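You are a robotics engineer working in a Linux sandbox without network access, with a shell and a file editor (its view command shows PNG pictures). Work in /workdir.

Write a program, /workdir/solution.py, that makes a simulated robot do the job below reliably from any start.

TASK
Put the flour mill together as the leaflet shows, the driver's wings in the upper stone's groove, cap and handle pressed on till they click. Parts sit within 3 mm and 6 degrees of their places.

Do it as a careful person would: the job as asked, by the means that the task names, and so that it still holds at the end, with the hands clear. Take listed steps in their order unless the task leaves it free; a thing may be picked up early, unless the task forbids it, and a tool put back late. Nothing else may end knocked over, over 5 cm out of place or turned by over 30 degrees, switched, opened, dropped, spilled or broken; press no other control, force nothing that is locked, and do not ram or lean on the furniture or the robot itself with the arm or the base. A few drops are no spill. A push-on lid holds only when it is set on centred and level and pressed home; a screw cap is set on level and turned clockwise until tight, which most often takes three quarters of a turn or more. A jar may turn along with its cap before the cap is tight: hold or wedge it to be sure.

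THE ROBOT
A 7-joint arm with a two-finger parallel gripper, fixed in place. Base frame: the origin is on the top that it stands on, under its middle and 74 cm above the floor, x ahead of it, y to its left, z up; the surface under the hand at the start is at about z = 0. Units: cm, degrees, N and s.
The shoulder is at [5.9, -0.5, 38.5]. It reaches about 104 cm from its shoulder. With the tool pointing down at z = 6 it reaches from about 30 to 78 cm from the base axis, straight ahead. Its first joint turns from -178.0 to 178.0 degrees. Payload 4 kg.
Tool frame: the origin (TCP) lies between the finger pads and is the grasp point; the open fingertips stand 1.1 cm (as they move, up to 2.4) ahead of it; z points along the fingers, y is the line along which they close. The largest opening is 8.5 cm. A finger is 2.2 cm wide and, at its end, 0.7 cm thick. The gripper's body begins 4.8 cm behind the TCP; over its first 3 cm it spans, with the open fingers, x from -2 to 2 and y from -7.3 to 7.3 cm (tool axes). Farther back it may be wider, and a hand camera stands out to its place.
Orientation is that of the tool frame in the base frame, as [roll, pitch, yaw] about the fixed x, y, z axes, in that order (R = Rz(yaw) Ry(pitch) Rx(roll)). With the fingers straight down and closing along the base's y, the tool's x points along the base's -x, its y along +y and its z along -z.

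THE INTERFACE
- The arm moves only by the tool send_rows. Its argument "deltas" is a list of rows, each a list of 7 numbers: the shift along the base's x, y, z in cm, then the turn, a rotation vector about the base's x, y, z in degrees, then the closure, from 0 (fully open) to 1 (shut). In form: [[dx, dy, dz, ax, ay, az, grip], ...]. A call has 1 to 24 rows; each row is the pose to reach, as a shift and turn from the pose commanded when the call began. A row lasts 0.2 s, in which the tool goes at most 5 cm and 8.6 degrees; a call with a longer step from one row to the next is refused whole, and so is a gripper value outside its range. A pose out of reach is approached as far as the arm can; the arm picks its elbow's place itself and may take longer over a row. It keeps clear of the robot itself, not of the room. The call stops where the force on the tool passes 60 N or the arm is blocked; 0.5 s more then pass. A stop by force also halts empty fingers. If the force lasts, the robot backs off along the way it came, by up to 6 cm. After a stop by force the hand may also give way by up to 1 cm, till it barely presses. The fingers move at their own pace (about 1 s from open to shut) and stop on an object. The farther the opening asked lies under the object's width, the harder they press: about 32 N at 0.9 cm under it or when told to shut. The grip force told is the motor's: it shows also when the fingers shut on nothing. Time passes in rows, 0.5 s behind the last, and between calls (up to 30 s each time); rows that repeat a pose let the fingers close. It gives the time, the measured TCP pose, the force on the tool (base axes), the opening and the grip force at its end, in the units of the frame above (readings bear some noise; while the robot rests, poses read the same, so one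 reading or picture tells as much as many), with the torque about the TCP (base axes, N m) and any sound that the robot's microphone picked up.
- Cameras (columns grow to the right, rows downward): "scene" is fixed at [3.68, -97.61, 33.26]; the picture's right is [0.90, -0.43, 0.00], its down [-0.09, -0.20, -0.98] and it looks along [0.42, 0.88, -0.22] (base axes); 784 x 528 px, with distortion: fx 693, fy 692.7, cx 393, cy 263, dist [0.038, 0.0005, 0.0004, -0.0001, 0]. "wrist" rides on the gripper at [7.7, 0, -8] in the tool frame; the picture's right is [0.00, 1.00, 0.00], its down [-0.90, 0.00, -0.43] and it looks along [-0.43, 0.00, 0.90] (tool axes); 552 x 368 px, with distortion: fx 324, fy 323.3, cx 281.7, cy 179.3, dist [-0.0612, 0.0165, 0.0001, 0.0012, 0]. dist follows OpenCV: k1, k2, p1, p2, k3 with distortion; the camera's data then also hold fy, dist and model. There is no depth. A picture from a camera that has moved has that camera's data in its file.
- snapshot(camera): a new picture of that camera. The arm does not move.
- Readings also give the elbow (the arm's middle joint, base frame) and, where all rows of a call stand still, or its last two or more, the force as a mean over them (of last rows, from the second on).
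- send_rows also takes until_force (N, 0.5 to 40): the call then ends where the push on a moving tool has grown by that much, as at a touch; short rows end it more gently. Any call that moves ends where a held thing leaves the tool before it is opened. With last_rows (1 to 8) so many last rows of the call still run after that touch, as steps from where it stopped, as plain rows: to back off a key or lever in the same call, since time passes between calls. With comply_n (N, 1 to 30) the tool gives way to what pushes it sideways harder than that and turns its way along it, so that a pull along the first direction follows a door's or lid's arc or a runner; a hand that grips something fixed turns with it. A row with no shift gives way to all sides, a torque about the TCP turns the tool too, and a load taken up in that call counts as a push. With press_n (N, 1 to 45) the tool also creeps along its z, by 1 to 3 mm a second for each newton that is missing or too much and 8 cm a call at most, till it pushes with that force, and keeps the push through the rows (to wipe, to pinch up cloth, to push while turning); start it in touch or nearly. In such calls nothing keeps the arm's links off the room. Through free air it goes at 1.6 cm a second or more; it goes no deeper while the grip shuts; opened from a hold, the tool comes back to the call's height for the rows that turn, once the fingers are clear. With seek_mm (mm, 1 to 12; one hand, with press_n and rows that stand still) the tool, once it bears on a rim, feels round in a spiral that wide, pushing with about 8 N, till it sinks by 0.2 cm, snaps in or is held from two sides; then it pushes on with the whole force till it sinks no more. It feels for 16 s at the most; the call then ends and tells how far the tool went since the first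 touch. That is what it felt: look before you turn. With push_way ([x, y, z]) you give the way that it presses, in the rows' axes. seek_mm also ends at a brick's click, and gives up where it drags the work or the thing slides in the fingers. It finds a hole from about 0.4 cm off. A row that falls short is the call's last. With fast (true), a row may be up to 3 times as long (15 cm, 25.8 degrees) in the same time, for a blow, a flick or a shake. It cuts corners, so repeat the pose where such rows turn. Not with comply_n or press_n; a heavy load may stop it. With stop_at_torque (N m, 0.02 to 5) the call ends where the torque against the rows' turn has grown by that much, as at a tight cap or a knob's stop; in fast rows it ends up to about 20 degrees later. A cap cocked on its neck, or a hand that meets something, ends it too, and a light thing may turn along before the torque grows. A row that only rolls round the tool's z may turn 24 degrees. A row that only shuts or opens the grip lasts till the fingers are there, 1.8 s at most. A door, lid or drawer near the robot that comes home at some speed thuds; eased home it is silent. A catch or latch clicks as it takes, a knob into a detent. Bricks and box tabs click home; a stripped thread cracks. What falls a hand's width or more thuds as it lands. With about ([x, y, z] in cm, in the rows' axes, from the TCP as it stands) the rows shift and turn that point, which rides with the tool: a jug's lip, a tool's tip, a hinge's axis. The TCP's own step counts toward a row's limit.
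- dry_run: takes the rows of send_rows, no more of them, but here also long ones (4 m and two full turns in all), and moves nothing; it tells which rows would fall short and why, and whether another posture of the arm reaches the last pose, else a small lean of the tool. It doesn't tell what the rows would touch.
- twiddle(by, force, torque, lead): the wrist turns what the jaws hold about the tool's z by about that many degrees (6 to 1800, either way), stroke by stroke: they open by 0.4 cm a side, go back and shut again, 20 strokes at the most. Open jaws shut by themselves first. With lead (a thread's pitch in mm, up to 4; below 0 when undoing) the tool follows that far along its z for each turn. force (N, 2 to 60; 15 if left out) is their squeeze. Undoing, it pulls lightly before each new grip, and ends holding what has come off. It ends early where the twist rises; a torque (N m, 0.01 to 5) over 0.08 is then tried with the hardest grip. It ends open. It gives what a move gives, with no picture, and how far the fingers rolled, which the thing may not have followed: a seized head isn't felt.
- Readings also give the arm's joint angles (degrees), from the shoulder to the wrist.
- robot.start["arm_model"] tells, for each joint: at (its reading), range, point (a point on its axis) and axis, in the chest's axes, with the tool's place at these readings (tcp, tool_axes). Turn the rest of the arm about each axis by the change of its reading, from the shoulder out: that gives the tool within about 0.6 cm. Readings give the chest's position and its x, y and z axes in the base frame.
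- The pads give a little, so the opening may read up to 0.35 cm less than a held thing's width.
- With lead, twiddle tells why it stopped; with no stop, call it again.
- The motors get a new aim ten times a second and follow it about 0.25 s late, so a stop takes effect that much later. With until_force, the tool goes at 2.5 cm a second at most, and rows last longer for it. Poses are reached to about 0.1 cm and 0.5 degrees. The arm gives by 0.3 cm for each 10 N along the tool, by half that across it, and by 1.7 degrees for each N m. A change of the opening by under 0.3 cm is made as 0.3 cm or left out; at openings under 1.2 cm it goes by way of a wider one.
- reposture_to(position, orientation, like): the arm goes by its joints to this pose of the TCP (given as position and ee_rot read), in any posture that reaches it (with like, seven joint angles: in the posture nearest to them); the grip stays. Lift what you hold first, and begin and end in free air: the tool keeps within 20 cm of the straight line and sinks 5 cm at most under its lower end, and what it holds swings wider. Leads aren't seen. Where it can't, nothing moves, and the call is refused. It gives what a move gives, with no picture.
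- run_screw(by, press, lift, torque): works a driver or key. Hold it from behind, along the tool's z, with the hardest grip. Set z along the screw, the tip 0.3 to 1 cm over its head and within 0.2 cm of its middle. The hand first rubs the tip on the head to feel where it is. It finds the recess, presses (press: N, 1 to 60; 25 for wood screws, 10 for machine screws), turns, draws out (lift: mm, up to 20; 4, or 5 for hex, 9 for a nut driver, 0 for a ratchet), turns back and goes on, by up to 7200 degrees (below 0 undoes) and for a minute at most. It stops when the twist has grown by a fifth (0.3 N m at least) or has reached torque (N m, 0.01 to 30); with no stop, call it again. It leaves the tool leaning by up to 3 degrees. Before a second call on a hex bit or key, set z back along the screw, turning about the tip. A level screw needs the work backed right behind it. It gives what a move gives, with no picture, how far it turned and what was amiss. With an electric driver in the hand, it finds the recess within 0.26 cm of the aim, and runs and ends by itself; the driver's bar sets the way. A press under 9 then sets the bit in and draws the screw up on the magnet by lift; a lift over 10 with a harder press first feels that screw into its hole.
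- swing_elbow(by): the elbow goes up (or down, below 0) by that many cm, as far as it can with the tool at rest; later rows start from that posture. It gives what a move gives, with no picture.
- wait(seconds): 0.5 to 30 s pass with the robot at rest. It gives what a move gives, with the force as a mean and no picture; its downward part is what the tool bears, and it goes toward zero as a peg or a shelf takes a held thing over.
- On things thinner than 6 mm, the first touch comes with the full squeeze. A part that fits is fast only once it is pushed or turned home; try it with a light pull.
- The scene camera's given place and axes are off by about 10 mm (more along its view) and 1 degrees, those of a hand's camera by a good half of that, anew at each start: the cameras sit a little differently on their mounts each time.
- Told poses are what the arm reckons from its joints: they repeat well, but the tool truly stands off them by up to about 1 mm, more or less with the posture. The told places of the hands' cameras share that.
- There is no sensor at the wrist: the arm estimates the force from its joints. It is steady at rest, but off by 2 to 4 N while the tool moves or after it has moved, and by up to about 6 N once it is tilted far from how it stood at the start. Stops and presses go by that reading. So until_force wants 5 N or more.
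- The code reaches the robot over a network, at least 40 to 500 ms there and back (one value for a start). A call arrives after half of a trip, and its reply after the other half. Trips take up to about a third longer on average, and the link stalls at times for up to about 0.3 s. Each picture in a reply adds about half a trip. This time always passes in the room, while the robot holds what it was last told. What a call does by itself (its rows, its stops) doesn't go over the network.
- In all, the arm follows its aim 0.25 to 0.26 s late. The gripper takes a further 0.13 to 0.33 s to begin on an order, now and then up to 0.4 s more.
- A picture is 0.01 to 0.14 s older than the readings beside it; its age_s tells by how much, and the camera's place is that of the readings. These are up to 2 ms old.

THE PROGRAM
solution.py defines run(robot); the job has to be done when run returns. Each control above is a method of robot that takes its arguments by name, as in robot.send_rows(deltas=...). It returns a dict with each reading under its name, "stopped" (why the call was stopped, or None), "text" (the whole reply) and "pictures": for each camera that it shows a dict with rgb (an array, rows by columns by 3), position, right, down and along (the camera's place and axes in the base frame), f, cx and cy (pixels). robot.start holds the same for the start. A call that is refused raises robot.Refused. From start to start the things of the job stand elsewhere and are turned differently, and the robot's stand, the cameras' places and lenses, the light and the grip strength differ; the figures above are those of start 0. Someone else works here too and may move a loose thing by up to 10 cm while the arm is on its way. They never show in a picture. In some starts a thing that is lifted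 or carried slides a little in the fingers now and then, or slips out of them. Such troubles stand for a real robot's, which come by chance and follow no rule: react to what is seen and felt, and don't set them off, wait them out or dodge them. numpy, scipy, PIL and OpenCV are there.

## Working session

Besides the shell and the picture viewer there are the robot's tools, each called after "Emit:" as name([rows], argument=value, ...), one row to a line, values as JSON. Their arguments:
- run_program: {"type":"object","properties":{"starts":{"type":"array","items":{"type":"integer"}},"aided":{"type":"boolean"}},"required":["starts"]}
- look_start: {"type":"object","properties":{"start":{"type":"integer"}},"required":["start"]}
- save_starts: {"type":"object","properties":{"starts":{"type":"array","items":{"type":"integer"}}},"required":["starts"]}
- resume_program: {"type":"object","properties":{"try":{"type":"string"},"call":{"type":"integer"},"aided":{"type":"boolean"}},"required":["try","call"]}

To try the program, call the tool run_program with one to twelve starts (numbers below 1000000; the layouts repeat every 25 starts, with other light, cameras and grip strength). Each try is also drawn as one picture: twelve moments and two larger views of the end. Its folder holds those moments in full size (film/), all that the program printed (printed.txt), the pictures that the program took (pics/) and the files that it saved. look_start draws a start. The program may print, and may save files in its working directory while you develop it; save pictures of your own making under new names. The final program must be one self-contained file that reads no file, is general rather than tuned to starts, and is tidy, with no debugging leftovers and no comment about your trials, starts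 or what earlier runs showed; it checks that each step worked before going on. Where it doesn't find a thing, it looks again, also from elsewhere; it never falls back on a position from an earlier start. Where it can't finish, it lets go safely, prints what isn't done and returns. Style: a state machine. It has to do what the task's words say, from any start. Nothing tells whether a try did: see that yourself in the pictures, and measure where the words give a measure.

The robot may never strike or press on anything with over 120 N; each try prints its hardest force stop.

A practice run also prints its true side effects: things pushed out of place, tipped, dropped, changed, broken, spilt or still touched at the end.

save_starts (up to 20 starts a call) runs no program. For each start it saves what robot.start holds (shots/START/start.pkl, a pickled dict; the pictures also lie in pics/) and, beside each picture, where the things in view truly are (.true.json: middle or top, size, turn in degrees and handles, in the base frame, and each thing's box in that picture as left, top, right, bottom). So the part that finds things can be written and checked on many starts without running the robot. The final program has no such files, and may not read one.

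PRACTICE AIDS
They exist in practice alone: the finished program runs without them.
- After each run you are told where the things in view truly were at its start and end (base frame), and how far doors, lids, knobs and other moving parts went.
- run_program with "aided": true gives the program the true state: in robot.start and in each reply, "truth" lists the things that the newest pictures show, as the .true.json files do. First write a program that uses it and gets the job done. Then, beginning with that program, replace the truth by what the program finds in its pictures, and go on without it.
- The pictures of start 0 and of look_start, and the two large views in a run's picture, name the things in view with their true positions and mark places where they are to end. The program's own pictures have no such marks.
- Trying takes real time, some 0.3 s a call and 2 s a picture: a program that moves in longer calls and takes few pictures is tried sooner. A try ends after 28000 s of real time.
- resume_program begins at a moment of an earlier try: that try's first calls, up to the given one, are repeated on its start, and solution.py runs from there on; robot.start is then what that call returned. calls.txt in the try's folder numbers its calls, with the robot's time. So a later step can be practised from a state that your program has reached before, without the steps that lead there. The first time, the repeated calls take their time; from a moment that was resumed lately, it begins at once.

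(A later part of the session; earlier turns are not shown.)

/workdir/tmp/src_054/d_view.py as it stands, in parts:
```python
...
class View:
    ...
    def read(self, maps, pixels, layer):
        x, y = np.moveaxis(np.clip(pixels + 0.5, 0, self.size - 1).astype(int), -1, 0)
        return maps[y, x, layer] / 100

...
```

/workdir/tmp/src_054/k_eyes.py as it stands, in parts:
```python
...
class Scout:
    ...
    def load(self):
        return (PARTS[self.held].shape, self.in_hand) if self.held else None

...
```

Emit:
run_program(starts=[165,190,174,175,176,177,178,179,180,181,182,183])

```text
start 165: the program ran to its end; ended at 2334 s after 953 calls; force stops 0; side effects: none; picture: runs/058_start165/film.png
truly, at the start (base frame, cm): flour mill housing middle [51.4, -11.3, 3.5], turned 48.0 degrees; bed stone middle [49.4, -33.1, 2.1], turned -61.0 degrees; runner stone middle [34.9, -50.4, 1.9], turned -77.0 degrees; wooden hoop middle [21.0, -26.2, 3.7], turned -171.0 degrees; flour drawer middle [35.6, -20.6, 2.9], turned 45.0 degrees; spindle middle [67.5, 19.4, 8.8], turned 45.0 degrees; winged driver middle [70.1, 0.2, 2.2], turned -166.0 degrees; short spring middle [71.1, 13.1, 2.6], turned 45.0 degrees; hopper middle [60.8, 7.8, 3.3], turned 45.0 degrees; bearing bar middle [75.9, -8.0, 1.9], turned -124.0 degrees; mill crank middle [77.8, 9.9, 2.5], turned 45.0 degrees; crank handle middle [85.3, -2.2, 1.2], turned -74.0 degrees; spindle cap middle [90.0, 3.1, 1.1], turned -134.0 degrees; flour mill leaflet middle [36.5, 11.8, 13.3], turned 45.0 degrees; hopper board middle [71.1, 7.4, 1.9], turned 45.0 degrees
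truly, at the end (base frame, cm): flour mill housing middle [51.3, -11.3, 3.5], turned 48.0 degrees; wooden hoop middle [50.5, -10.5, 8.9], turned -48.0 degrees; flour drawer middle [55.4, -15.1, 2.7], turned 48.0 degrees; spindle middle [50.4, -10.4, 11.8], turned -44.0 degrees; short spring middle [50.5, -10.5, 13.8], turned -73.0 degrees; hopper middle [50.4, -10.6, 13.3], turned 16.0 degrees; bearing bar middle [50.3, -10.6, 15.8], turned -133.0 degrees; mill crank middle [53.1, -7.5, 18.1], turned 47.0 degrees; crank handle middle [56.0, -4.4, 19.8], turned -33.0 degrees; spindle cap middle [50.4, -10.4, 19.3], turned 39.0 degrees; hopper board middle [71.1, 7.4, 1.9], turned 45.0 degrees; millstone board middle [34.7, -30.3, 0.5], turned 45.0 degrees; flour mill leaflet middle [36.5, 11.8, 13.3], turned 45.0 degrees
Setback with the handle: there is no room to grip it.
The mill is put together.

start 190: the program ran to its end; ended at 2084 s after 882 calls; force stops 0; side effects: none; picture: runs/058_start190/film.png
truly, at the start (base frame, cm): flour mill housing middle [51.4, -11.3, 3.5], turned 48.0 degrees; bed stone middle [49.4, -33.1, 2.1], turned -61.0 degrees; runner stone middle [34.9, -50.4, 1.9], turned -77.0 degrees; wooden hoop middle [21.0, -26.2, 3.7], turned -171.0 degrees; flour drawer middle [35.6, -20.6, 2.9], turned 45.0 degrees; spindle middle [67.5, 19.4, 8.8], turned 45.0 degrees; winged driver middle [70.1, 0.2, 2.2], turned -165.0 degrees; short spring middle [71.1, 13.1, 2.6], turned 45.0 degrees; hopper middle [60.8, 7.8, 3.3], turned 45.0 degrees; bearing bar middle [75.9, -8.0, 1.9], turned -124.0 degrees; mill crank middle [77.8, 9.9, 2.5], turned 45.0 degrees; crank handle middle [85.3, -2.2, 1.2], turned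 -74.0 degrees; spindle cap middle [90.0, 3.1, 1.1], turned -134.0 degrees; millstone board middle [34.7, -30.3, 0.5], turned 45.0 degrees
truly, at the end (base frame, cm): flour mill housing middle [51.3, -11.3, 3.5], turned 48.0 degrees; runner stone middle [50.4, -10.5, 9.5], turned -132.0 degrees; wooden hoop middle [50.3, -10.5, 8.9], turned 30.0 degrees; flour drawer middle [55.4, -15.1, 2.7], turned 48.0 degrees; spindle middle [50.4, -10.5, 11.8], turned -43.0 degrees; winged driver middle [50.4, -10.4, 11.0], turned -133.0 degrees; short spring middle [50.5, -10.4, 13.8], turned 107.0 degrees; hopper middle [50.4, -10.6, 13.3], turned -117.0 degrees; bearing bar middle [50.3, -10.4, 15.8], turned -133.0 degrees; mill crank middle [53.2, -7.4, 18.1], turned 48.0 degrees; spindle cap middle [50.5, -10.4, 19.3], turned 34.0 degrees; millstone board middle [34.7, -30.3, 0.5], turned 45.0 degrees; flour mill leaflet middle [36.5, 11.8, 13.3], turned 45.0 degrees; hopper board middle [71.1, 7.4, 1.9], turned 45.0 degrees
Setback with the cap: there is no room to grip it.
Setback with the handle: there is no room to grip it.
The mill is put together.

start 174: the program ran to its end; ended at 1981 s after 881 calls; force stops 0; side effects: none; picture: runs/058_start174/film.png
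truly, at the start (base frame, cm): flour mill housing middle [40.0, 39.7, 3.5], turned -180.0 degrees; bed stone middle [60.0, 49.4, 2.1], turned -174.0 degrees; runner stone middle [81.8, 48.1, 2.0], turned 23.0 degrees; wooden hoop middle [77.0, 33.3, 3.7], turned -87.0 degrees; flour drawer middle [60.4, 35.0, 2.9], turned 44.0 degrees; spindle middle [9.3, 29.2, 8.8], turned 180.0 degrees; winged driver middle [17.8, 42.3, 2.2], turned 159.0 degrees; short spring middle [11.2, 38.3, 2.6], turned 61.0 degrees; hopper middle [22.3, 32.7, 3.3], turned 180.0 degrees; bearing bar middle [26.9, 53.9, 1.4], turned -143.0 degrees; mill crank middle [5.7, 40.3, 2.5], turned 98.0 degrees; crank handle middle [5.0, 56.3, 1.7], turned 47.0 degrees; spindle cap middle [11.9, 48.4, 2.0], turned -137.0 degrees; flour mill leaflet middle [50.1, 10.6, 13.3], turned 172.0 degrees
truly, at the end (base frame, cm): flour mill housing middle [40.0, 39.7, 3.5], turned -180.0 degrees; wooden hoop middle [40.0, 38.5, 8.9], turned -72.0 degrees; flour drawer middle [40.0, 45.2, 2.7], turned -180.0 degrees; spindle middle [40.0, 38.4, 11.8], turned 0.0 degrees; short spring middle [40.1, 38.4, 13.8], turned -72.0 degrees; hopper middle [40.0, 38.4, 13.3], turned 106.0 degrees; bearing bar middle [40.1, 38.4, 15.8], turned 180.0 degrees; mill crank middle [36.0, 38.5, 18.1], turned 180.0 degrees; crank handle middle [31.8, 38.5, 19.8], turned -35.0 degrees; spindle cap middle [40.0, 38.5, 19.3], turned 57.0 degrees; hopper board middle [15.3, 40.2, 1.9], turned 180.0 degrees; millstone board middle [67.8, 41.7, 0.5], turned -174.0 degrees; flour mill leaflet middle [50.1, 10.6, 13.3], turned 172.0 degrees
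Setback with the hoop: it has moved.
The mill is put together.

start 175: the program ran to its end; ended at 1845 s after 758 calls; force stops 0; side effects: none; picture: runs/058_start175/film.png
truly, at the start (base frame, cm): flour mill housing middle [51.8, -12.3, 3.5], turned 39.0 degrees; bed stone middle [39.0, -34.7, 2.1], turned 135.0 degrees; runner stone middle [29.1, -43.5, 2.1], turned 49.0 degrees; wooden hoop middle [15.0, -24.5, 3.4], turned -156.0 degrees; flour drawer middle [31.4, -20.1, 2.9], turned 120.0 degrees; spindle middle [67.5, 19.4, 8.8], turned 45.0 degrees; winged driver middle [70.4, -5.1, 2.2], turned -32.0 degrees; short spring middle [83.7, 9.4, 2.6], turned 114.0 degrees; hopper middle [60.8, 7.8, 3.3], turned 45.0 degrees; bearing bar middle [77.5, -1.9, 1.5], turned -76.0 degrees; mill crank middle [77.8, 9.9, 2.5], turned 45.0 degrees; crank handle middle [87.8, 3.3, 2.1], turned -103.0 degrees; spindle cap middle [74.8, 14.7, 2.0], turned 37.0 degrees; millstone board middle [31.3, -33.0, 0.5], turned 43.0 degrees
truly, at the end (base frame, cm): flour mill housing middle [51.8, -12.3, 3.5], turned 39.0 degrees; wooden hoop middle [51.1, -11.4, 8.9], turned 96.0 degrees; flour drawer middle [55.4, -16.5, 2.7], turned 39.0 degrees; spindle middle [51.0, -11.3, 11.8], turned 38.0 degrees; short spring middle [51.1, -11.3, 13.8], turned -169.0 degrees; hopper middle [51.1, -11.4, 13.3], turned 40.0 degrees; bearing bar middle [51.1, -11.2, 15.8], turned -141.0 degrees; mill crank middle [54.1, -8.7, 18.1], turned 39.0 degrees; crank handle middle [57.4, -6.1, 19.8], turned 51.0 degrees; spindle cap middle [51.0, -11.3, 19.3], turned 22.0 degrees; millstone board middle [31.3, -33.0, 0.5], turned 43.0 degrees; hopper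 board middle [71.1, 7.4, 1.9], turned 45.0 degrees; flour mill leaflet middle [34.4, 11.0, 13.3], turned 45.0 degrees
The mill is put together.

start 176: the program ran to its end; ended at 1883 s after 823 calls; force stops 0; side effects: none; picture: runs/058_start176/film.png
truly, at the start (base frame, cm): flour mill housing middle [50.2, -11.1, 3.5], turned 40.0 degrees; bed stone middle [44.4, -33.4, 2.1], turned 41.0 degrees; runner stone middle [35.0, -48.3, 2.1], turned -171.0 degrees; wooden hoop middle [16.4, -26.4, 3.5], turned 159.0 degrees; flour drawer middle [33.2, -20.6, 2.9], turned -39.0 degrees; spindle middle [67.5, 19.4, 8.8], turned 45.0 degrees; winged driver middle [77.4, -2.4, 2.2], turned 153.0 degrees; short spring middle [76.0, 14.1, 2.6], turned -51.0 degrees; hopper middle [60.8, 7.8, 3.3], turned 45.0 degrees; bearing bar middle [71.5, -8.1, 1.5], turned 164.0 degrees; mill crank middle [89.9, 1.2, 1.0], turned 45.0 degrees; crank handle middle [81.0, 3.2, 3.3], turned 45.0 degrees; spindle cap middle [73.2, 9.8, 2.0], turned -178.0 degrees; millstone board middle [33.6, -31.6, 0.5], turned 41.0 degrees; flour mill leaflet middle [37.3, 15.4, 13.3], turned 41.0 degrees; hopper board middle [71.1, 7.4, 1.9], turned 45.0 degrees
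truly, at the end (base frame, cm): flour mill housing middle [50.2, -11.1, 3.5], turned 40.0 degrees; wooden hoop middle [49.4, -10.2, 8.9], turned 139.0 degrees; flour drawer middle [53.7, -15.3, 2.7], turned 40.0 degrees; spindle middle [49.4, -10.1, 11.8], turned 41.0 degrees; short spring middle [49.4, -10.1, 13.8], turned 5.0 degrees; hopper middle [49.4, -10.1, 13.3], turned -155.0 degrees; bearing bar middle [49.4, -10.1, 15.8], turned -140.0 degrees; mill crank middle [52.4, -7.5, 18.1], turned 41.0 degrees; crank handle middle [55.6, -4.8, 19.8], turned -20.0 degrees; spindle cap middle [49.4, -10.1, 19.3], turned -97.0 degrees; millstone board middle [33.6, -31.6, 0.5], turned 41.0 degrees; hopper board middle [71.1, 7.4, 1.9], turned 45.0 degrees; flour mill leaflet middle [37.3, 15.4, 13.3], turned 41.0 degrees
Setback with the hopper: stopped on the way: stopped in row 7: the held thing left the tool; the commanded pose is now the measured one.
The mill is put together.

start 177: the program ran to its end; ended at 2030 s after 789 calls; force stops 0; side effects: none; picture: runs/058_start177/film.png
truly, at the start (base frame, cm): flour mill housing middle [53.6, -11.7, 3.5], turned 49.0 degrees; bed stone middle [48.0, -32.6, 2.1], turned -168.0 degrees; runner stone middle [29.7, -42.8, 2.1], turned -53.0 degrees; wooden hoop middle [16.5, -22.4, 3.4], turned -32.0 degrees; flour drawer middle [36.0, -20.3, 2.9], turned 37.0 degrees; spindle middle [67.5, 19.4, 8.8], turned 45.0 degrees; winged driver middle [67.5, -0.4, 2.2], turned 45.0 degrees; short spring middle [78.1, 6.0, 2.6], turned 117.0 degrees; hopper middle [60.8, 7.8, 3.3], turned 45.0 degrees; bearing bar middle [73.8, -4.0, 1.9], turned 45.0 degrees; mill crank middle [81.1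, 11.6, 2.5], turned 147.0 degrees; crank handle middle [71.2, 10.2, 2.2], turned 46.0 degrees; spindle cap middle [87.5, 4.8, 2.0], turned 24.0 degrees; millstone board middle [33.9, -29.9, 0.5], turned 37.0 degrees
truly, at the end (base frame, cm): flour mill housing middle [53.6, -11.8, 3.5], turned 49.0 degrees; runner stone middle [52.8, -10.9, 9.5], turned 50.0 degrees; wooden hoop middle [52.7, -10.8, 8.9], turned 80.0 degrees; flour drawer middle [57.8, -15.3, 2.7], turned 49.0 degrees; spindle middle [52.7, -10.9, 11.8], turned -42.0 degrees; winged driver middle [52.7, -10.9, 11.0], turned -131.0 degrees; short spring middle [52.7, -10.9, 13.8], turned 146.0 degrees; hopper middle [52.6, -10.8, 13.3], turned -119.0 degrees; bearing bar middle [52.8, -10.8, 15.8], turned 49.0 degrees; mill crank middle [55.3, -7.9, 18.1], turned 48.0 degrees; crank handle middle [58.1, -4.8, 19.8], turned 109.0 degrees; spindle cap middle [52.7, -10.9, 19.3], turned 48.0 degrees; millstone board middle [33.9, -29.9, 0.5], turned 37.0 degrees; hopper board middle [71.1, 7.4, 1.9], turned 45.0 degrees; flour mill leaflet middle [34.0, 11.5, 13.3], turned 43.0 degrees
Setback with the crank: stopped on the way: stopped in row 15: the held thing left the tool; the commanded pose is now the measured one.
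The mill is put together.

start 178: the program ran to its end; ended at 1986 s after 777 calls; force stops 0; side effects: none; picture: runs/058_start178/film.png
truly, at the start (base frame, cm): flour mill housing middle [55.7, 6.2, 3.5], turned 135.0 degrees; bed stone middle [76.5, -4.1, 2.1], turned 145.0 degrees; runner stone middle [87.5, -21.1, 2.1], turned -93.0 degrees; wooden hoop middle [67.3, -29.5, 3.7], turned -44.0 degrees; flour drawer middle [61.9, -10.7, 2.9], turned -55.0 degrees; spindle middle [23.4, 17.4, 8.8], turned 138.0 degrees; winged driver middle [46.2, 17.1, 2.2], turned 162.0 degrees; short spring middle [38.1, 29.2, 2.6], turned -97.0 degrees; hopper middle [35.4, 11.3, 3.3], turned 138.0 degrees; bearing bar middle [42.5, 25.1, 1.9], turned 50.0 degrees; mill crank middle [32.3, 28.1, 2.5], turned 138.0 degrees; crank handle middle [26.0, 26.6, 2.2], turned -160.0 degrees; spindle cap middle [43.0, 36.5, 1.4], turned 73.0 degrees; flour mill leaflet middle [33.1, -17.4, 13.3], turned 136.0 degrees; millstone board middle [72.5, -15.9, 0.5], turned 135.0 degrees; hopper board middle [35.2, 21.6, 1.9], turned 138.0 degrees
truly, at the end (base frame, cm): flour mill housing middle [55.7, 6.2, 3.5], turned 135.0 degrees; wooden hoop middle [54.9, 5.3, 8.9], turned -102.0 degrees; flour drawer middle [59.6, 10.1, 2.7], turned 135.0 degrees; spindle middle [54.9, 5.2, 11.8], turned 134.0 degrees; short spring middle [54.9, 5.2, 13.8], turned 55.0 degrees; hopper middle [54.8, 5.3, 13.3], turned 44.0 degrees; bearing bar middle [54.9, 5.2, 15.8], turned -46.0 degrees; mill crank middle [52.2, 8.0, 18.1], turned 135.0 degrees; crank handle middle [49.2, 11.0, 19.8], turned 75.0 degrees; spindle cap middle [55.0, 5.1, 19.3], turned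 -71.0 degrees; hopper board middle [35.2, 21.6, 1.9], turned 138.0 degrees; millstone board middle [72.5, -15.9, 0.5], turned 135.0 degrees
Setback with the hopper: it has slipped out of the fingers.
The mill is put together.

start 179: the program ran to its end; ended at 1775 s after 809 calls; force stops 0; side effects: none; picture: runs/058_start179/film.png
truly, at the start (base frame, cm): flour mill housing middle [57.0, 8.3, 3.5], turned 132.0 degrees; bed stone middle [77.2, 3.7, 2.1], turned -85.0 degrees; runner stone middle [95.3, -12.1, 1.9], turned 129.0 degrees; wooden hoop middle [76.2, -24.2, 3.7], turned 54.0 degrees; flour drawer middle [66.4, -9.2, 2.9], turned -54.0 degrees; spindle middle [26.5, 21.6, 8.8], turned 135.0 degrees; winged driver middle [45.7, 23.1, 2.2], turned 68.0 degrees; short spring middle [35.4, 26.3, 2.6], turned -6.0 degrees; hopper middle [38.2, 14.9, 3.3], turned 135.0 degrees; bearing bar middle [50.0, 27.8, 1.9], turned 135.0 degrees; mill crank middle [36.0, 31.8, 2.5], turned 135.0 degrees; crank handle middle [41.6, 49.4, 1.2], turned -83.0 degrees; spindle cap middle [30.2, 28.2, 2.0], turned 122.0 degrees; flour mill leaflet middle [37.3, -15.0, 13.3], turned 147.0 degrees; millstone board middle [74.6, -12.0, 0.5], turned 133.0 degrees
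truly, at the end (base frame, cm): flour mill housing middle [57.0, 8.3, 3.5], turned 132.0 degrees; wooden hoop middle [56.1, 7.5, 8.9], turned -37.0 degrees; flour drawer middle [61.0, 12.1, 2.7], turned 132.0 degrees; spindle middle [56.1, 7.5, 11.8], turned 133.0 degrees; short spring middle [56.0, 7.4, 13.8], turned -67.0 degrees; hopper middle [56.0, 7.5, 13.3], turned -63.0 degrees; bearing bar middle [56.0, 7.4, 15.8], turned 132.0 degrees; mill crank middle [53.3, 10.4, 18.1], turned 133.0 degrees; crank handle middle [50.5, 13.5, 19.8], turned 143.0 degrees; spindle cap middle [56.1, 7.5, 19.3], turned 121.0 degrees; hopper board middle [38.5, 25.1, 1.9], turned 135.0 degrees; millstone board middle [74.6, -12.0, 0.5], turned 133.0 degrees; flour mill leaflet middle [37.3, -15.0, 13.3], turned 147.0 degrees
The mill is put together.

start 180: the program ran to its end; ended at 1849 s after 780 calls; force stops 0; side effects: none; picture: runs/058_start180/film.png
truly, at the start (base frame, cm): flour mill housing middle [53.0, 10.9, 3.5], turned 137.0 degrees; bed stone middle [76.9, 6.9, 2.1], turned -51.0 degrees; runner stone middle [90.3, -4.1, 2.1], turned 45.0 degrees; wooden hoop middle [72.1, -19.6, 3.7], turned -131.0 degrees; flour drawer middle [63.7, -7.5, 2.9], turned -51.0 degrees; spindle middle [23.0, 25.1, 8.8], turned 135.0 degrees; winged driver middle [42.8, 25.1, 2.2], turned 135.0 degrees; short spring middle [25.6, 34.5, 2.6], turned -125.0 degrees; hopper middle [34.6, 18.4, 3.3], turned 135.0 degrees; bearing bar middle [46.5, 31.3, 1.9], turned 135.0 degrees; mill crank middle [32.5, 35.4, 2.5], turned 135.0 degrees; crank handle middle [43.7, 40.4, 2.2], turned -178.0 degrees; spindle cap middle [34.4, 41.6, 2.0], turned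 -129.0 degrees; hopper board middle [35.0, 28.6, 1.9], turned 135.0 degrees; flour mill leaflet middle [36.4, -11.3, 13.3], turned 137.0 degrees
truly, at the end (base frame, cm): flour mill housing middle [53.0, 10.8, 3.5], turned 137.0 degrees; wooden hoop middle [52.2, 9.9, 8.9], turned 98.0 degrees; flour drawer middle [56.8, 14.8, 2.7], turned 137.0 degrees; spindle middle [52.2, 9.8, 11.8], turned 136.0 degrees; short spring middle [52.3, 9.8, 13.8], turned 151.0 degrees; hopper middle [52.3, 9.9, 13.3], turned -119.0 degrees; bearing bar middle [52.3, 9.8, 15.8], turned -43.0 degrees; mill crank middle [49.3, 12.5, 18.1], turned 137.0 degrees; crank handle middle [46.2, 15.3, 19.8], turned 120.0 degrees; spindle cap middle [52.3, 9.8, 19.3], turned -68.0 degrees; hopper board middle [35.0, 28.6, 1.9], turned 135.0 degrees; millstone board middle [72.9, -6.7, 0.5], turned 135.0 degrees; flour mill leaflet middle [36.4, -11.3, 13.3], turned 137.0 degrees; bakery box left front ear middle [50.7, 18.1, -21.9], turned to -0.0 degrees (shut 90.0, open 0.0); bakery box front wall middle [43.7, 25.3, -21.9], turned to 0.0 degrees (shut 90.0, open 0.0)
truly, parts that move: bakery box right inner wall turns from 90 (shut) to 0 (open) degrees: -0 at the start, -0 to -0 on the way, -0 at the end; bakery box right outer wall turns from 90 (shut) to 0 (open) degrees: -0 at the start, -0 to -0 on the way, -0 at the end; bakery box right wall top turns from 90 (shut) to 0 (open) degrees: -0 at the start, -0 to -0 on the way, -0 at the end; bakery box front wall turns from 90 (shut) to 0 (open) degrees: 0 at the start, 0 to 0 on the way, 0 at the end; bakery box left front ear turns from 90 (shut) to 0 (open) degrees: -0 at the start, -0 to -0 on the way, -0 at the end; bakery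 box right front ear turns from 90 (shut) to 0 (open) degrees: -0 at the start, -0 to -0 on the way, -0 at the end
The mill is put together.

start 181: the program ran to its end; ended at 1821 s after 844 calls; force stops 0; side effects: none; picture: runs/058_start181/film.png
truly, at the start (base frame, cm): flour mill housing middle [53.8, 2.9, 3.5], turned 135.0 degrees; bed stone middle [72.4, -3.0, 2.1], turned -56.0 degrees; runner stone middle [90.4, -16.0, 2.1], turned 7.0 degrees; wooden hoop middle [76.8, -25.2, 3.7], turned 157.0 degrees; flour drawer middle [60.9, -12.6, 2.9], turned 89.0 degrees; spindle middle [23.0, 18.0, 8.8], turned 135.0 degrees; winged driver middle [42.8, 18.0, 2.2], turned 135.0 degrees; short spring middle [28.2, 27.7, 2.6], turned -75.0 degrees; hopper middle [34.6, 11.3, 3.3], turned 135.0 degrees; bearing bar middle [49.5, 21.0, 1.4], turned 141.0 degrees; mill crank middle [40.9, 39.3, 2.1], turned 164.0 degrees; crank handle middle [45.6, 34.7, 1.6], turned 102.0 degrees; spindle cap middle [33.9, 32.4, 2.0], turned 89.0 degrees; hopper board middle [35.0, 21.6, 1.9], turned 135.0 degrees
truly, at the end (base frame, cm): flour mill housing middle [53.8, 2.9, 3.5], turned 135.0 degrees; wooden hoop middle [53.0, 2.0, 8.9], turned 174.0 degrees; flour drawer middle [57.6, 6.8, 2.7], turned 135.0 degrees; spindle middle [52.9, 1.9, 11.8], turned 43.0 degrees; short spring middle [53.0, 1.9, 13.8], turned -150.0 degrees; hopper middle [52.9, 1.9, 13.3], turned -91.0 degrees; bearing bar middle [53.0, 1.9, 15.8], turned 135.0 degrees; mill crank middle [50.0, 4.8, 18.1], turned 134.0 degrees; crank handle middle [47.1, 7.8, 19.8], turned 14.0 degrees; spindle cap middle [52.9, 1.8, 19.3], turned -20.0 degrees; hopper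 board middle [35.0, 21.6, 1.9], turned 135.0 degrees; millstone board middle [73.5, -14.6, 0.5], turned 129.0 degrees; bakery box left front ear middle [50.7, 11.0, -21.9], turned to -0.0 degrees (shut 90.0, open 0.0); bakery box front wall middle [43.7, 18.2, -21.9], turned to 0.0 degrees (shut 90.0, open 0.0); flour mill leaflet middle [38.7, -22.6, 13.3], turned 134.0 degrees
truly, parts that move: bakery box left front ear turns from 90 (shut) to 0 (open) degrees: -0 at the start, -0 to -0 on the way, -0 at the end; bakery box front wall turns from 90 (shut) to 0 (open) degrees: 0 at the start, 0 to 0 on the way, 0 at the end
The mill is put together.

start 182: the program ran to its end; ended at 2087 s after 839 calls; force stops 0; side effects: none; picture: runs/058_start182/film.png
truly, at the start (base frame, cm): flour mill housing middle [53.3, 11.3, 3.5], turned 131.0 degrees; bed stone middle [76.9, 6.6, 2.1], turned 106.0 degrees; runner stone middle [88.1, -2.1, 2.0], turned 138.0 degrees; wooden hoop middle [71.5, -28.5, 3.3], turned 108.0 degrees; flour drawer middle [62.6, -3.1, 2.9], turned -146.0 degrees; spindle middle [23.0, 25.1, 8.8], turned 135.0 degrees; winged driver middle [42.8, 25.1, 2.2], turned 135.0 degrees; short spring middle [28.3, 34.5, 2.6], turned -44.0 degrees; hopper middle [32.4, 20.2, 3.3], turned -56.0 degrees; bearing bar middle [49.4, 32.7, 1.9], turned 138.0 degrees; mill crank middle [37.3, 34.4, 2.5], turned 48.0 degrees; crank handle middle [44.7, 46.0, 1.2], turned -12.0 degrees; spindle cap middle [39.0, 30.1, 2.0], turned 132.0 degrees; flour mill leaflet middle [34.0, -9.1, 13.3], turned 134.0 degrees; hopper board middle [35.0, 28.6, 1.9], turned 135.0 degrees
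truly, at the end (base frame, cm): flour mill housing middle [53.3, 11.3, 3.5], turned 131.0 degrees; wooden hoop middle [52.3, 10.4, 8.9], turned -108.0 degrees; flour drawer middle [57.4, 14.9, 2.7], turned 131.0 degrees; spindle middle [52.4, 10.4, 11.8], turned -141.0 degrees; short spring middle [52.4, 10.4, 13.8], turned 130.0 degrees; hopper middle [52.4, 10.5, 13.3], turned -75.0 degrees; bearing bar middle [52.3, 10.4, 15.8], turned -50.0 degrees; mill crank middle [49.7, 13.4, 18.1], turned 132.0 degrees; crank handle middle [47.0, 16.5, 19.8], turned 17.0 degrees; spindle cap middle [52.4, 10.4, 19.3], turned 41.0 degrees; hopper board middle [35.0, 28.6, 1.9], turned 135.0 degrees; millstone board middle [72.5, -8.8, 0.5], turned 135.0 degrees; flour mill leaflet middle [34.0, -9.1, 13.3], turned 134.0 degrees
The mill is put together.

start 183: the program ran to its end; ended at 1821 s after 828 calls; force stops 0; side effects: none; picture: runs/058_start183/film.png
truly, at the start (base frame, cm): flour mill housing middle [58.1, 7.8, 3.5], turned 137.0 degrees; bed stone middle [74.3, 0.2, 2.1], turned 135.0 degrees; runner stone middle [90.4, -9.7, 2.1], turned 136.0 degrees; wooden hoop middle [81.2, -26.9, 3.7], turned -124.0 degrees; flour drawer middle [63.1, -12.9, 2.9], turned -117.0 degrees; spindle middle [26.5, 21.6, 8.8], turned 135.0 degrees; winged driver middle [48.4, 19.5, 2.2], turned 105.0 degrees; short spring middle [40.2, 25.1, 2.6], turned 32.0 degrees; hopper middle [38.2, 14.9, 3.3], turned 135.0 degrees; bearing bar middle [53.9, 30.3, 1.9], turned -51.0 degrees; mill crank middle [36.0, 31.8, 2.5], turned 135.0 degrees; crank handle middle [43.2, 43.2, 1.7], turned 93.0 degrees; spindle cap middle [45.7, 38.6, 2.0],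 turned -116.0 degrees; hopper board middle [38.5, 25.1, 1.9], turned 135.0 degrees
truly, at the end (base frame, cm): flour mill housing middle [58.1, 7.8, 3.5], turned 137.0 degrees; wooden hoop middle [57.3, 6.9, 8.9], turned -107.0 degrees; flour drawer middle [61.8, 11.9, 2.7], turned 137.0 degrees; spindle middle [57.3, 6.9, 11.8], turned -134.0 degrees; short spring middle [57.4, 6.8, 13.8], turned -110.0 degrees; hopper middle [57.3, 6.9, 13.3], turned 4.0 degrees; bearing bar middle [57.3, 6.8, 15.8], turned -43.0 degrees; mill crank middle [54.4, 9.6, 18.1], turned 137.0 degrees; crank handle middle [51.4, 12.5, 19.8], turned 116.0 degrees; spindle cap middle [57.3, 6.9, 19.3], turned 122.0 degrees; hopper board middle [38.5, 25.1, 1.9], turned 135.0 degrees; flour mill leaflet middle [36.1, -12.6, 13.3], turned 133.0 degrees; millstone board middle [76.5, -14.0, 0.5], turned 136.0 degrees
Setback with the runner stone: stopped on the way: stopped in row 9: the held thing left the tool; the commanded pose is now the measured one.
The mill is put together.
```

View /workdir/runs/058_start190/film.png

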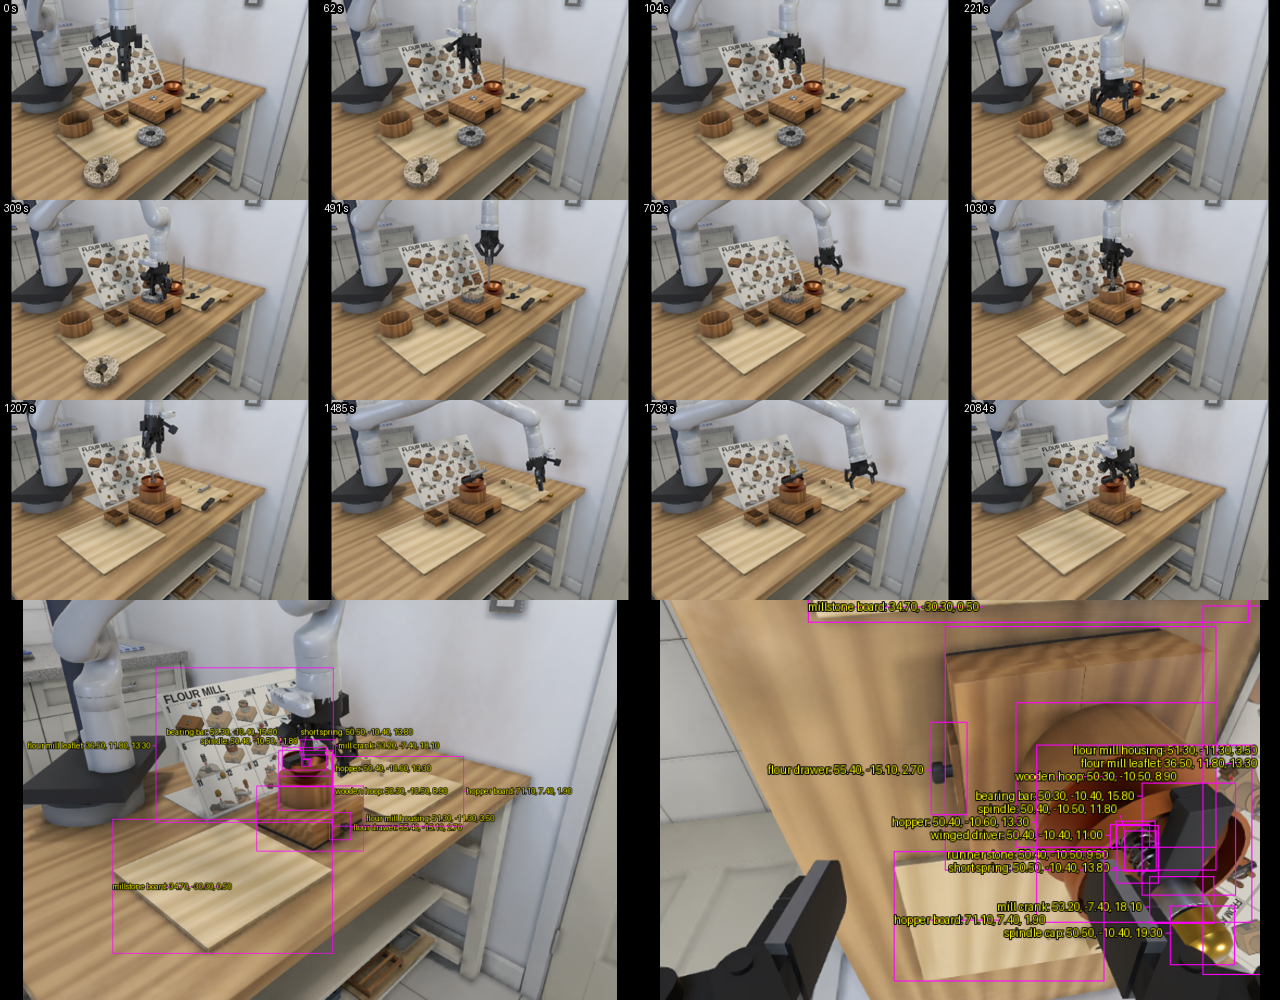

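```bash
cd /workdir && python - <<'EOF'
s=open('dev/m49.py').read()
i=s.index('D={'); j=s.index('N=[')
D='''D={165:[(51.3,-11.3,48),(50.5,-10.5),(55.4,-15.1,48),(50.4,-10.4,-44),(50.5,-10.5),(50.4,-10.6),(50.3,-10.6,-133),(53.1,-7.5,47),(56.0,-4.4),(50.4,-10.4)],
190:[(51.3,-11.3,48),(50.3,-10.5),(55.4,-15.1,48),(50.4,-10.5,-43),(50.5,-10.4),(50.4,-10.6),(50.3,-10.4,-133),(53.2,-7.4,48),None,(50.5,-10.4)],
174:[(40.0,39.7,180),(40.0,38.5),(40.0,45.2,180),(40.0,38.4,0),(40.1,38.4),(40.0,38.4),(40.1,38.4,180),(36.0,38.5,180),(31.8,38.5),(40.0,38.5)],
175:[(51.8,-12.3,39),(51.1,-11.4),(55.4,-16.5,39),(51.0,-11.3,38),(51.1,-11.3),(51.1,-11.4),(51.1,-11.2,-141),(54.1,-8.7,39),(57.4,-6.1),(51.0,-11.3)],
176:[(50.2,-11.1,40),(49.4,-10.2),(53.7,-15.3,40),(49.4,-10.1,41),(49.4,-10.1),(49.4,-10.1),(49.4,-10.1,-140),(52.4,-7.5,41),(55.6,-4.8),(49.4,-10.1)],
177:[(53.6,-11.8,49),(52.7,-10.8),(57.8,-15.3,49),(52.7,-10.9,-42),(52.7,-10.9),(52.6,-10.8),(52.8,-10.8,49),(55.3,-7.9,48),(58.1,-4.8),(52.7,-10.9)],
178:[(55.7,6.2,135),(54.9,5.3),(59.6,10.1,135),(54.9,5.2,134),(54.9,5.2),(54.8,5.3),(54.9,5.2,-46),(52.2,8.0,135),(49.2,11.0),(55.0,5.1)],
179:[(57.0,8.3,132),(56.1,7.5),(61.0,12.1,132),(56.1,7.5,133),(56.0,7.4),(56.0,7.5),(56.0,7.4,132),(53.3,10.4,133),(50.5,13.5),(56.1,7.5)],
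180:[(53.0,10.8,137),(52.2,9.9),(56.8,14.8,137),(52.2,9.8,136),(52.3,9.8),(52.3,9.9),(52.3,9.8,-43),(49.3,12.5,137),(46.2,15.3),(52.3,9.8)],
181:[(53.8,2.9,135),(53.0,2.0),(57.6,6.8,135),(52.9,1.9,43),(53.0,1.9),(52.9,1.9),(53.0,1.9,135),(50.0,4.8,134),(47.1,7.8),(52.9,1.8)],
182:[(53.3,11.3,131),(52.3,10.4),(57.4,14.9,131),(52.4,10.4,-141),(52.4,10.4),(52.4,10.5),(52.3,10.4,-50),(49.7,13.4,132),(47.0,16.5),(52.4,10.4)],
183:[(58.1,7.8,137),(57.3,6.9),(61.8,11.9,137),(57.3,6.9,-134),(57.4,6.8),(57.3,6.9),(57.3,6.8,-43),(54.4,9.6,137),(51.4,12.5),(57.3,6.9)]}
'''
open('dev/m58.py','w').write(s[:i]+D+s[j:])
EOF
python dev/m58.py; ls runs/058_start190/film runs/058_start190/pics | tail -12
```

```text
165 hoop 0.13 drawer 0.12/0 spindle 0.07/-2 spring 0.13 hopper 0.14 bar 0.15/-1 crank 0.05/-1 handle 0.15 cap 0.07
190 hoop 0.08 drawer 0.12/0 spindle 0.05/-1 spring 0.14 hopper 0.14 bar 0.10/-1 crank 0.18/0 cap 0.14
174 hoop 0.05 drawer 0.00/0 spindle 0.05/0 spring 0.11 hopper 0.05 bar 0.11/0 crank 0.05/0 handle 0.05 cap 0.05
175 hoop 0.11 drawer 0.16/0 spindle 0.03/-1 spring 0.09 hopper 0.11 bar 0.16/0 crank 0.11/0 handle 0.07 cap 0.03
176 hoop 0.06 drawer 0.04/0 spindle 0.04/1 spring 0.04 hopper 0.04 bar 0.04/0 crank 0.09/1 handle 0.11 cap 0.04
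177 hoop 0.19 drawer 0.12/0 spindle 0.09/-1 spring 0.09 hopper 0.19 bar 0.23/0 crank 0.06/-1 handle 0.06 cap 0.09
178 hoop 0.09 drawer 0.02/0 spindle 0.14/-1 spring 0.14 hopper 0.02 bar 0.14/-1 crank 0.26/0 handle 0.22 cap 0.28
179 hoop 0.05 drawer 0.15/0 spindle 0.05/1 spring 0.10 hopper 0.08 bar 0.10/0 crank 0.10/1 handle 0.10 cap 0.05
180 hoop 0.05 drawer 0.05/0 spindle 0.10/-1 spring 0.17 hopper 0.15 bar 0.17/0 crank 0.14/0 handle 0.18 cap 0.17
181 hoop 0.09 drawer 0.09/0 spindle 0.12/-2 spring 0.14 hopper 0.12 bar 0.14/0 crank 0.10/-1 handle 0.02 cap 0.22
182 hoop 0.10 drawer 0.05/0 spindle 0.09/-2 spring 0.09 hopper 0.05 bar 0.10/-1 crank 0.10/1 handle 0.17 cap 0.09
183 hoop 0.05 drawer 0.09/0 spindle 0.05/-1 spring 0.17 hopper 0.05 bar 0.10/0 crank 0.08/0 handle 0.15 cap 0.05
926_wrist.json
926_wrist.png
930_wrist.json
930_wrist.png
934_wrist.json
934_wrist.png
937_wrist.json
937_wrist.png
941_wrist.json
941_wrist.png
944_wrist.json
944_wrist.png
```

```bash
cd /workdir && python - <<'EOF'
import glob,cv2,numpy as np
rows=[]
for s in (190,178):
    fs=sorted(glob.glob(f'runs/058_start{s}/pics/*_wrist.png'),key=lambda f:int(f.split('/')[-1].split('_')[0]))[-4:-1]
    rows.append(np.hstack([cv2.imread(f) for f in fs]))
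cv2.imwrite('tmp/end.png',np.vstack(rows))
EOF
cat dev/t54.py; for f in shots/3/pics/*.true.json shots/28/pics/*.true.json; do python -c "
import json,sys
d=json.load(open('$f')); d=d if isinstance(d,list) else d['things']
print([(t['centre'],t['yaw']) for t in d if 'housing' in t['name']])"; done; tail -60 runs/058_start178/calls.txt | awk '{printf "%s ",$4}'; echo; grep -h -E "^inspect (bar|cap|handle|crank)|^nudged|== straighten" runs/050_start11[2-6]/log.txt runs/055_start1*/log.txt | cut -c1-150 | head -70
```

```text
# last true pose of each part relative to the housing, from the aided runs' snapshots
import pickle,glob,sys,numpy as np,re
for d in sorted(sum([glob.glob(f'runs/{r}_start*') for r in sys.argv[1:]],[]),key=lambda s:(s[:8],int(s.split('start')[1]))):
    T={}
    fs=sorted(glob.glob(d+'/ck*.pkl'))
    if not fs: continue
    T=pickle.load(open(fs[-1],'rb'))[4] if False else None
    class U(pickle.Unpickler):
        def find_class(s,m,n):
            try: return super().find_class(m,n)
            except Exception: return type(n,(),{'__new__':lambda c,*a:object.__new__(c)})
    T=U(open(fs[-1],'rb')).load()[4]
    if not T: continue
    h=T['flour mill housing']; a=np.radians(h['yaw']); R=np.array([[np.cos(a),-np.sin(a)],[np.sin(a),np.cos(a)]])
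    s=d[5:]+' '+open(d+'/printed.txt').read()[-30:].strip()[:8]
    for n,k,p,c in [('bed','bed stone',0,(0,0)),('run','runner stone',180,(0,0)),('sp','spindle',90,(0,0)),('dr','winged driver',180,(0,0)),('spr','short spring',0,(0,0)),('hoop','wooden hoop',0,(0,0)),('hop','hopper',0,(0,0)),('bar','bearing bar',180,(0,0))]:
        t=T[k]; l=R.T@(np.array(t['centre'][:2])-h['centre'][:2])+(0,-1.25)
        s+=f" |{n} {np.linalg.norm(l):.2f}"+(f" {((t['yaw']-h['yaw'])+p/2)%p-p/2:+.0f}" if p else '')
    print(s)
[([55.7, 6.2, 3.5], 135.0)]
[([55.7, 6.2, 3.5], 135.0)]
[([55.7, 6.2, 3.5], 135.0)]
[([55.7, 6.2, 3.5], 135.0)]
wait snapshot send_rows send_rows wait snapshot send_rows send_rows send_rows send_rows send_rows send_rows send_rows send_rows send_rows wait snapshot send_rows wait snapshot send_rows send_rows send_rows send_rows send_rows send_rows send_rows send_rows send_rows send_rows send_rows send_rows send_rows send_rows send_rows wait snapshot send_rows wait snapshot send_rows send_rows wait snapshot send_rows send_rows wait snapshot send_rows wait snapshot send_rows send_rows wait snapshot send_rows swing_elbow send_rows wait snapshot 
== straighten runner stone
nudged [-0.    0.12 -0.    0.   -0.    1.21] [-0.9 -0.9  1.5] None
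inspect bar [0.42] [0.39 0.05] at [52.14  6.17 15.85] yaw -48.8 tilt 0.2 ERR [0.14 0.07 0.05] y-1.8 t0
inspect crank [0.51] [0.28 0.14] at [49.37  8.9  18.24] yaw 133.4 tilt 0.7 ERR [0.07 0.   0.14] y0.4 t1
inspect cap [0.65] [0.33 0.06] at [52.15  5.92 19.33] yaw 133.1 tilt 0.0 ERR [ 0.05 -0.08  0.03] y0.0 t-1
inspect handle [0.62] [0.26 0.16] at [46.47 11.94 19.92] yaw 133.6 tilt 0.4 ERR [0.07 0.04 0.12] y0.0 t0
== straighten bar
nudged [-0.12  0.13  0.    0.    0.    1.45] [ 2.3 -2.2  1.8] None
inspect bar [0.55] [0.12 0.03] at [51.91  6.27 15.84] yaw -46.6 tilt 0.2 ERR [ 0.01 -0.03  0.04] y-0.6 t0
inspect crank [0.49] [0.17 0.11] at [49.22  9.01 18.21] yaw 134.0 tilt 0.8 ERR [0.12 0.01 0.11] y0.0 t1
inspect cap [0.65] [0.1 0.1] at [51.99  6.09 19.36] yaw 133.9 tilt 0.1 ERR [ 0.09 -0.01  0.06] y0.0 t0
inspect handle [0.61] [0.14 0.17] at [46.29 12.02 19.91] yaw 134.4 tilt 1.1 ERR [0.09 0.02 0.11] y0.0 t1
inspect bar [0.54] [0.2  0.04] at [53.88 -5.18 15.83] yaw -133.2 tilt 0.1 ERR [0.08 0.02 0.03] y-0.2 t0
inspect crank [0.53] [0.28 0.09] at [56.67 -2.21 18.14] yaw 46.3 tilt 0.4 ERR [ 0.07 -0.01  0.04] y0.3 t0
inspect cap [0.7] [0.25 0.06] at [53.89 -5.06 19.3 ] yaw 46.0 tilt 0.2 ERR [0.09 0.04 0.  ] y0.0 t-1
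inspect handle [0.55] [0.3  0.15] at [59.58  0.84 19.88] yaw 46.7 tilt 0.5 ERR [ 0.08 -0.06  0.08] y0.0 t1
== straighten cap
nudged [-0.16 -0.02 -0.    0.   -0.    0.  ] [1.8 2.4 0.5] None
inspect bar [0.53] [0.19 0.04] at [53.88 -5.16 15.83] yaw -133.2 tilt 0.3 ERR [0.08 0.04 0.03] y-0.2 t0
inspect crank [0.55] [0.2  0.11] at [56.51 -2.3  18.15] yaw 45.3 tilt 0.7 ERR [ 0.01 -0.    0.05] y-0.7 t1
inspect cap [0.66] [0.06 0.05] at [53.69 -5.14 19.28] yaw 45.6 tilt 0.2 ERR [ 0.09  0.06 -0.02] y0.0 t0
inspect handle [0.57] [0.18 0.18] at [59.46  0.72 19.9 ] yaw 45.3 tilt 0.5 ERR [0.06 0.02 0.1 ] y0.0 t0
inspect bar [0.55] [0.24 0.12] at [54.95  5.37 15.84] yaw -43.0 tilt 0.8 ERR [-0.05 -0.03  0.04] y-0.0 t1
inspect crank [0.47] [0.25 0.1 ] at [52.01  8.01 18.16] yaw 136.7 tilt 0.5 ERR [ 0.01 -0.09  0.06] y0.7 t0
inspect cap [0.66] [0.13 0.06] at [54.86  5.24 19.3 ] yaw 136.7 tilt 0.1 ERR [-0.04 -0.06  0.  ] y0.0 t0
inspect handle [0.56] [0.23 0.15] at [48.93 10.91 19.88] yaw 136.8 tilt 0.5 ERR [-0.07 -0.09  0.08] y0.0 t1
== straighten bar
nudged [-0.08 -0.03 -0.   -0.   -0.   -0.13] [ 1.6  0.8 -0.6] None
inspect bar [0.58] [0.07 0.05] at [54.83  5.37 15.8 ] yaw -42.5 tilt 0.5 ERR [-0.07 -0.03  0.  ] y0.5 t0
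inspect crank [0.48] [0.14 0.1 ] at [51.9   8.   18.14] yaw 136.8 tilt 0.7 ERR [-0.   -0.1   0.04] y0.8 t1
inspect cap [0.69] [0.1  0.06] at [54.82  5.25 19.29] yaw 136.8 tilt 0.1 ERR [-0.08 -0.05 -0.01] y0.0 t0
inspect handle [0.56] [0.1  0.15] at [48.8  10.9  19.88] yaw 136.7 tilt 0.3 ERR [-0.1  -0.    0.08] y0.0 t0
inspect bar [0.52] [0.28 0.06] at [ 50.58 -10.66  15.83] yaw 47.0 tilt 0.4 ERR [-0.02 -0.06  0.03] y-0.0 t0
inspect crank [0.44] [0.57 0.04] at [53.22 -7.87 18.11] yaw 44.7 tilt 0.9 ERR [-0.08 -0.07  0.01] y0.7 t1
inspect cap [0.65] [0.11 0.05] at [ 50.37 -10.66  19.31] yaw 44.7 tilt 0.0 ERR [-0.03 -0.06  0.01] y0.0 t0
inspect handle [0.5] [0.55 0.15] at [56.21 -4.95 19.89] yaw 44.9 tilt 0.2 ERR [-0.09 -0.05  0.09] y0.0 t0
== straighten bar
nudged [-0.2  -0.01  0.    0.   -0.    2.55] [ 1.  -0.3  0.9] None
inspect bar [0.51] [0.26 0.15] at [ 50.34 -10.55  15.73] yaw -130.4 tilt 0.7 ERR [-0.06  0.05 -0.07] y0.6 t1
inspect crank [0.47] [0.13 0.08] at [53.06 -7.68 18.13] yaw 48.1 tilt 1.6 ERR [-0.04 -0.08  0.03] y0.1 t2
inspect cap [0.66] [0.11 0.08] at [ 50.36 -10.65  19.33] yaw 47.8 tilt 0.1 ERR [-0.04 -0.05  0.03] y0.0 t0
inspect handle [0.51] [0.13 0.16] at [55.85 -4.57 19.91] yaw 48.0 tilt 0.3 ERR [-0.05 -0.07  0.11] y0.0 t0
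== straighten bar
nudged [ 0.04  0.14  0.    0.   -0.   -1.33] [-0.8 -2.4  2.7] None
inspect bar [0.52] [0.15 0.04] at [ 50.51 -10.49  15.82] yaw -131.7 tilt 0.3 ERR [0.01 0.01 0.02] y0.3 t0
inspect crank [0.47] [0.34 0.13] at [53.22 -7.71 18.17] yaw 46.4 tilt 2.0 ERR [-0.08 -0.11  0.07] y-0.6 t2
inspect cap [0.61] [0.03 0.05] at [ 50.42 -10.56  19.3 ] yaw 46.2 tilt 0.1 ERR [-0.08 -0.06  0.  ] y0.0 t0
inspect handle [0.51] [0.23 0.15] at [56.07 -4.62 19.9 ] yaw 46.7 tilt 0.1 ERR [-0.03 -0.12  0.1 ] y0.0 t0
== straighten handle
nudged [-0.05 -0.   -0.   -0.   -0.   -0.  ] [-0.4 -0.2  0.2] None
inspect bar [0.52] [0.14 0.08] at [ 50.53 -10.5   15.84] yaw -132.0 tilt 0.6 ERR [ 0.03 -0.    0.04] y-0.0 t1
inspect crank [0.49] [0.25 0.16] at [53.17 -7.7  18.18] yaw 47.0 tilt 2.5 ERR [-0.03 -0.1   0.08] y0.0 t2
inspect cap [0.65] [0.04 0.09] at [ 50.41 -10.6   19.34] yaw 46.9 tilt 0.1 ERR [-0.09 -0.1   0.04] y0.0 t0
inspect handle [0.51] [0.14 0.18] at [55.98 -4.62 19.92] yaw 47.3 tilt 0.2 ERR [-0.02 -0.12  0.12] y0.0 t0
inspect bar [0.5] [0.07 0.04] at [ 54.22 -13.13  15.82] yaw 41.6 tilt 0.6 ERR [ 0.02 -0.03  0.02] y-0.4 t1
inspect crank [0.5] [0.3 0.1] at [ 57.14 -10.64  18.11] yaw 40.7 tilt 1.4 ERR [-0.06 -0.04  0.01] y-0.3 t1
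inspect cap [0.64] [0.1  0.04] at [ 54.13 -13.19  19.29] yaw 41.0 tilt 0.2 ERR [-0.07  0.01 -0.01] y0.0 t0
inspect handle [0.55] [0.25 0.15] at [60.35 -7.87 19.9 ] yaw 41.1 tilt 0.4 ERR [-0.05  0.03  0.1 ] y0.0 t0
== straighten handle
nudged [-0.04  0.2  -0.   -0.    0.   -0.  ] [-0.7 -0.3 -0.9] None
inspect bar [0.51] [0.04 0.06] at [ 54.18 -13.14  15.83] yaw 41.7 tilt 0.7 ERR [-0.02 -0.04  0.03] y-0.3 t1
inspect crank [0.53] [0.16 0.14] at [ 57.16 -10.48  18.15] yaw 40.7 tilt 1.6 ERR [-0.04 -0.08  0.05] y-0.3 t2
inspect cap [0.6] [0.07 0.04] at [ 54.11 -13.11  19.3 ] yaw 40.6 tilt 0.2 ERR [-0.09 -0.01  0.  ] y0.0 t0
inspect handle [0.54] [0.07 0.15] at [60.34 -7.69 19.9 ] yaw 41.0 tilt 0.0 ERR [-0.06  0.01  0.1 ] y0.0 t0
inspect bar [0.53] [0.1  0.06] at [45.02 -6.76 15.85] yaw -134.4 tilt 0.1 ERR [-0.08 -0.06  0.05] y-0.4 t0
inspect crank [0.51] [0.13 0.12] at [47.88 -3.76 18.18] yaw 46.1 tilt 0.4 ERR [-0.02 -0.16  0.08] y0.1 t0
inspect cap [0.69] [0.15 0.04] at [45.09 -6.6  19.27] yaw 46.9 tilt 0.1 ERR [-0.01 -0.1  -0.03] y0.0 t-1
inspect handle [0.6] [0.14 0.13] at [50.8  -0.72 19.86] yaw 46.1 tilt 0.1 ERR [-0.   -0.12  0.06] y0.0 t0
inspect bar [0.52] [0.09 0.07] at [ 49.37 -10.16  15.84] yaw 40.4 tilt 0.3 ERR [-0.03  0.04  0.04] y-0.6 t0
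inspect crank [0.52] [0.24 0.1 ] at [52.35 -7.72 18.15] yaw 39.5 tilt 0.5 ERR [-0.05 -0.02  0.05] y-0.5 t0
```

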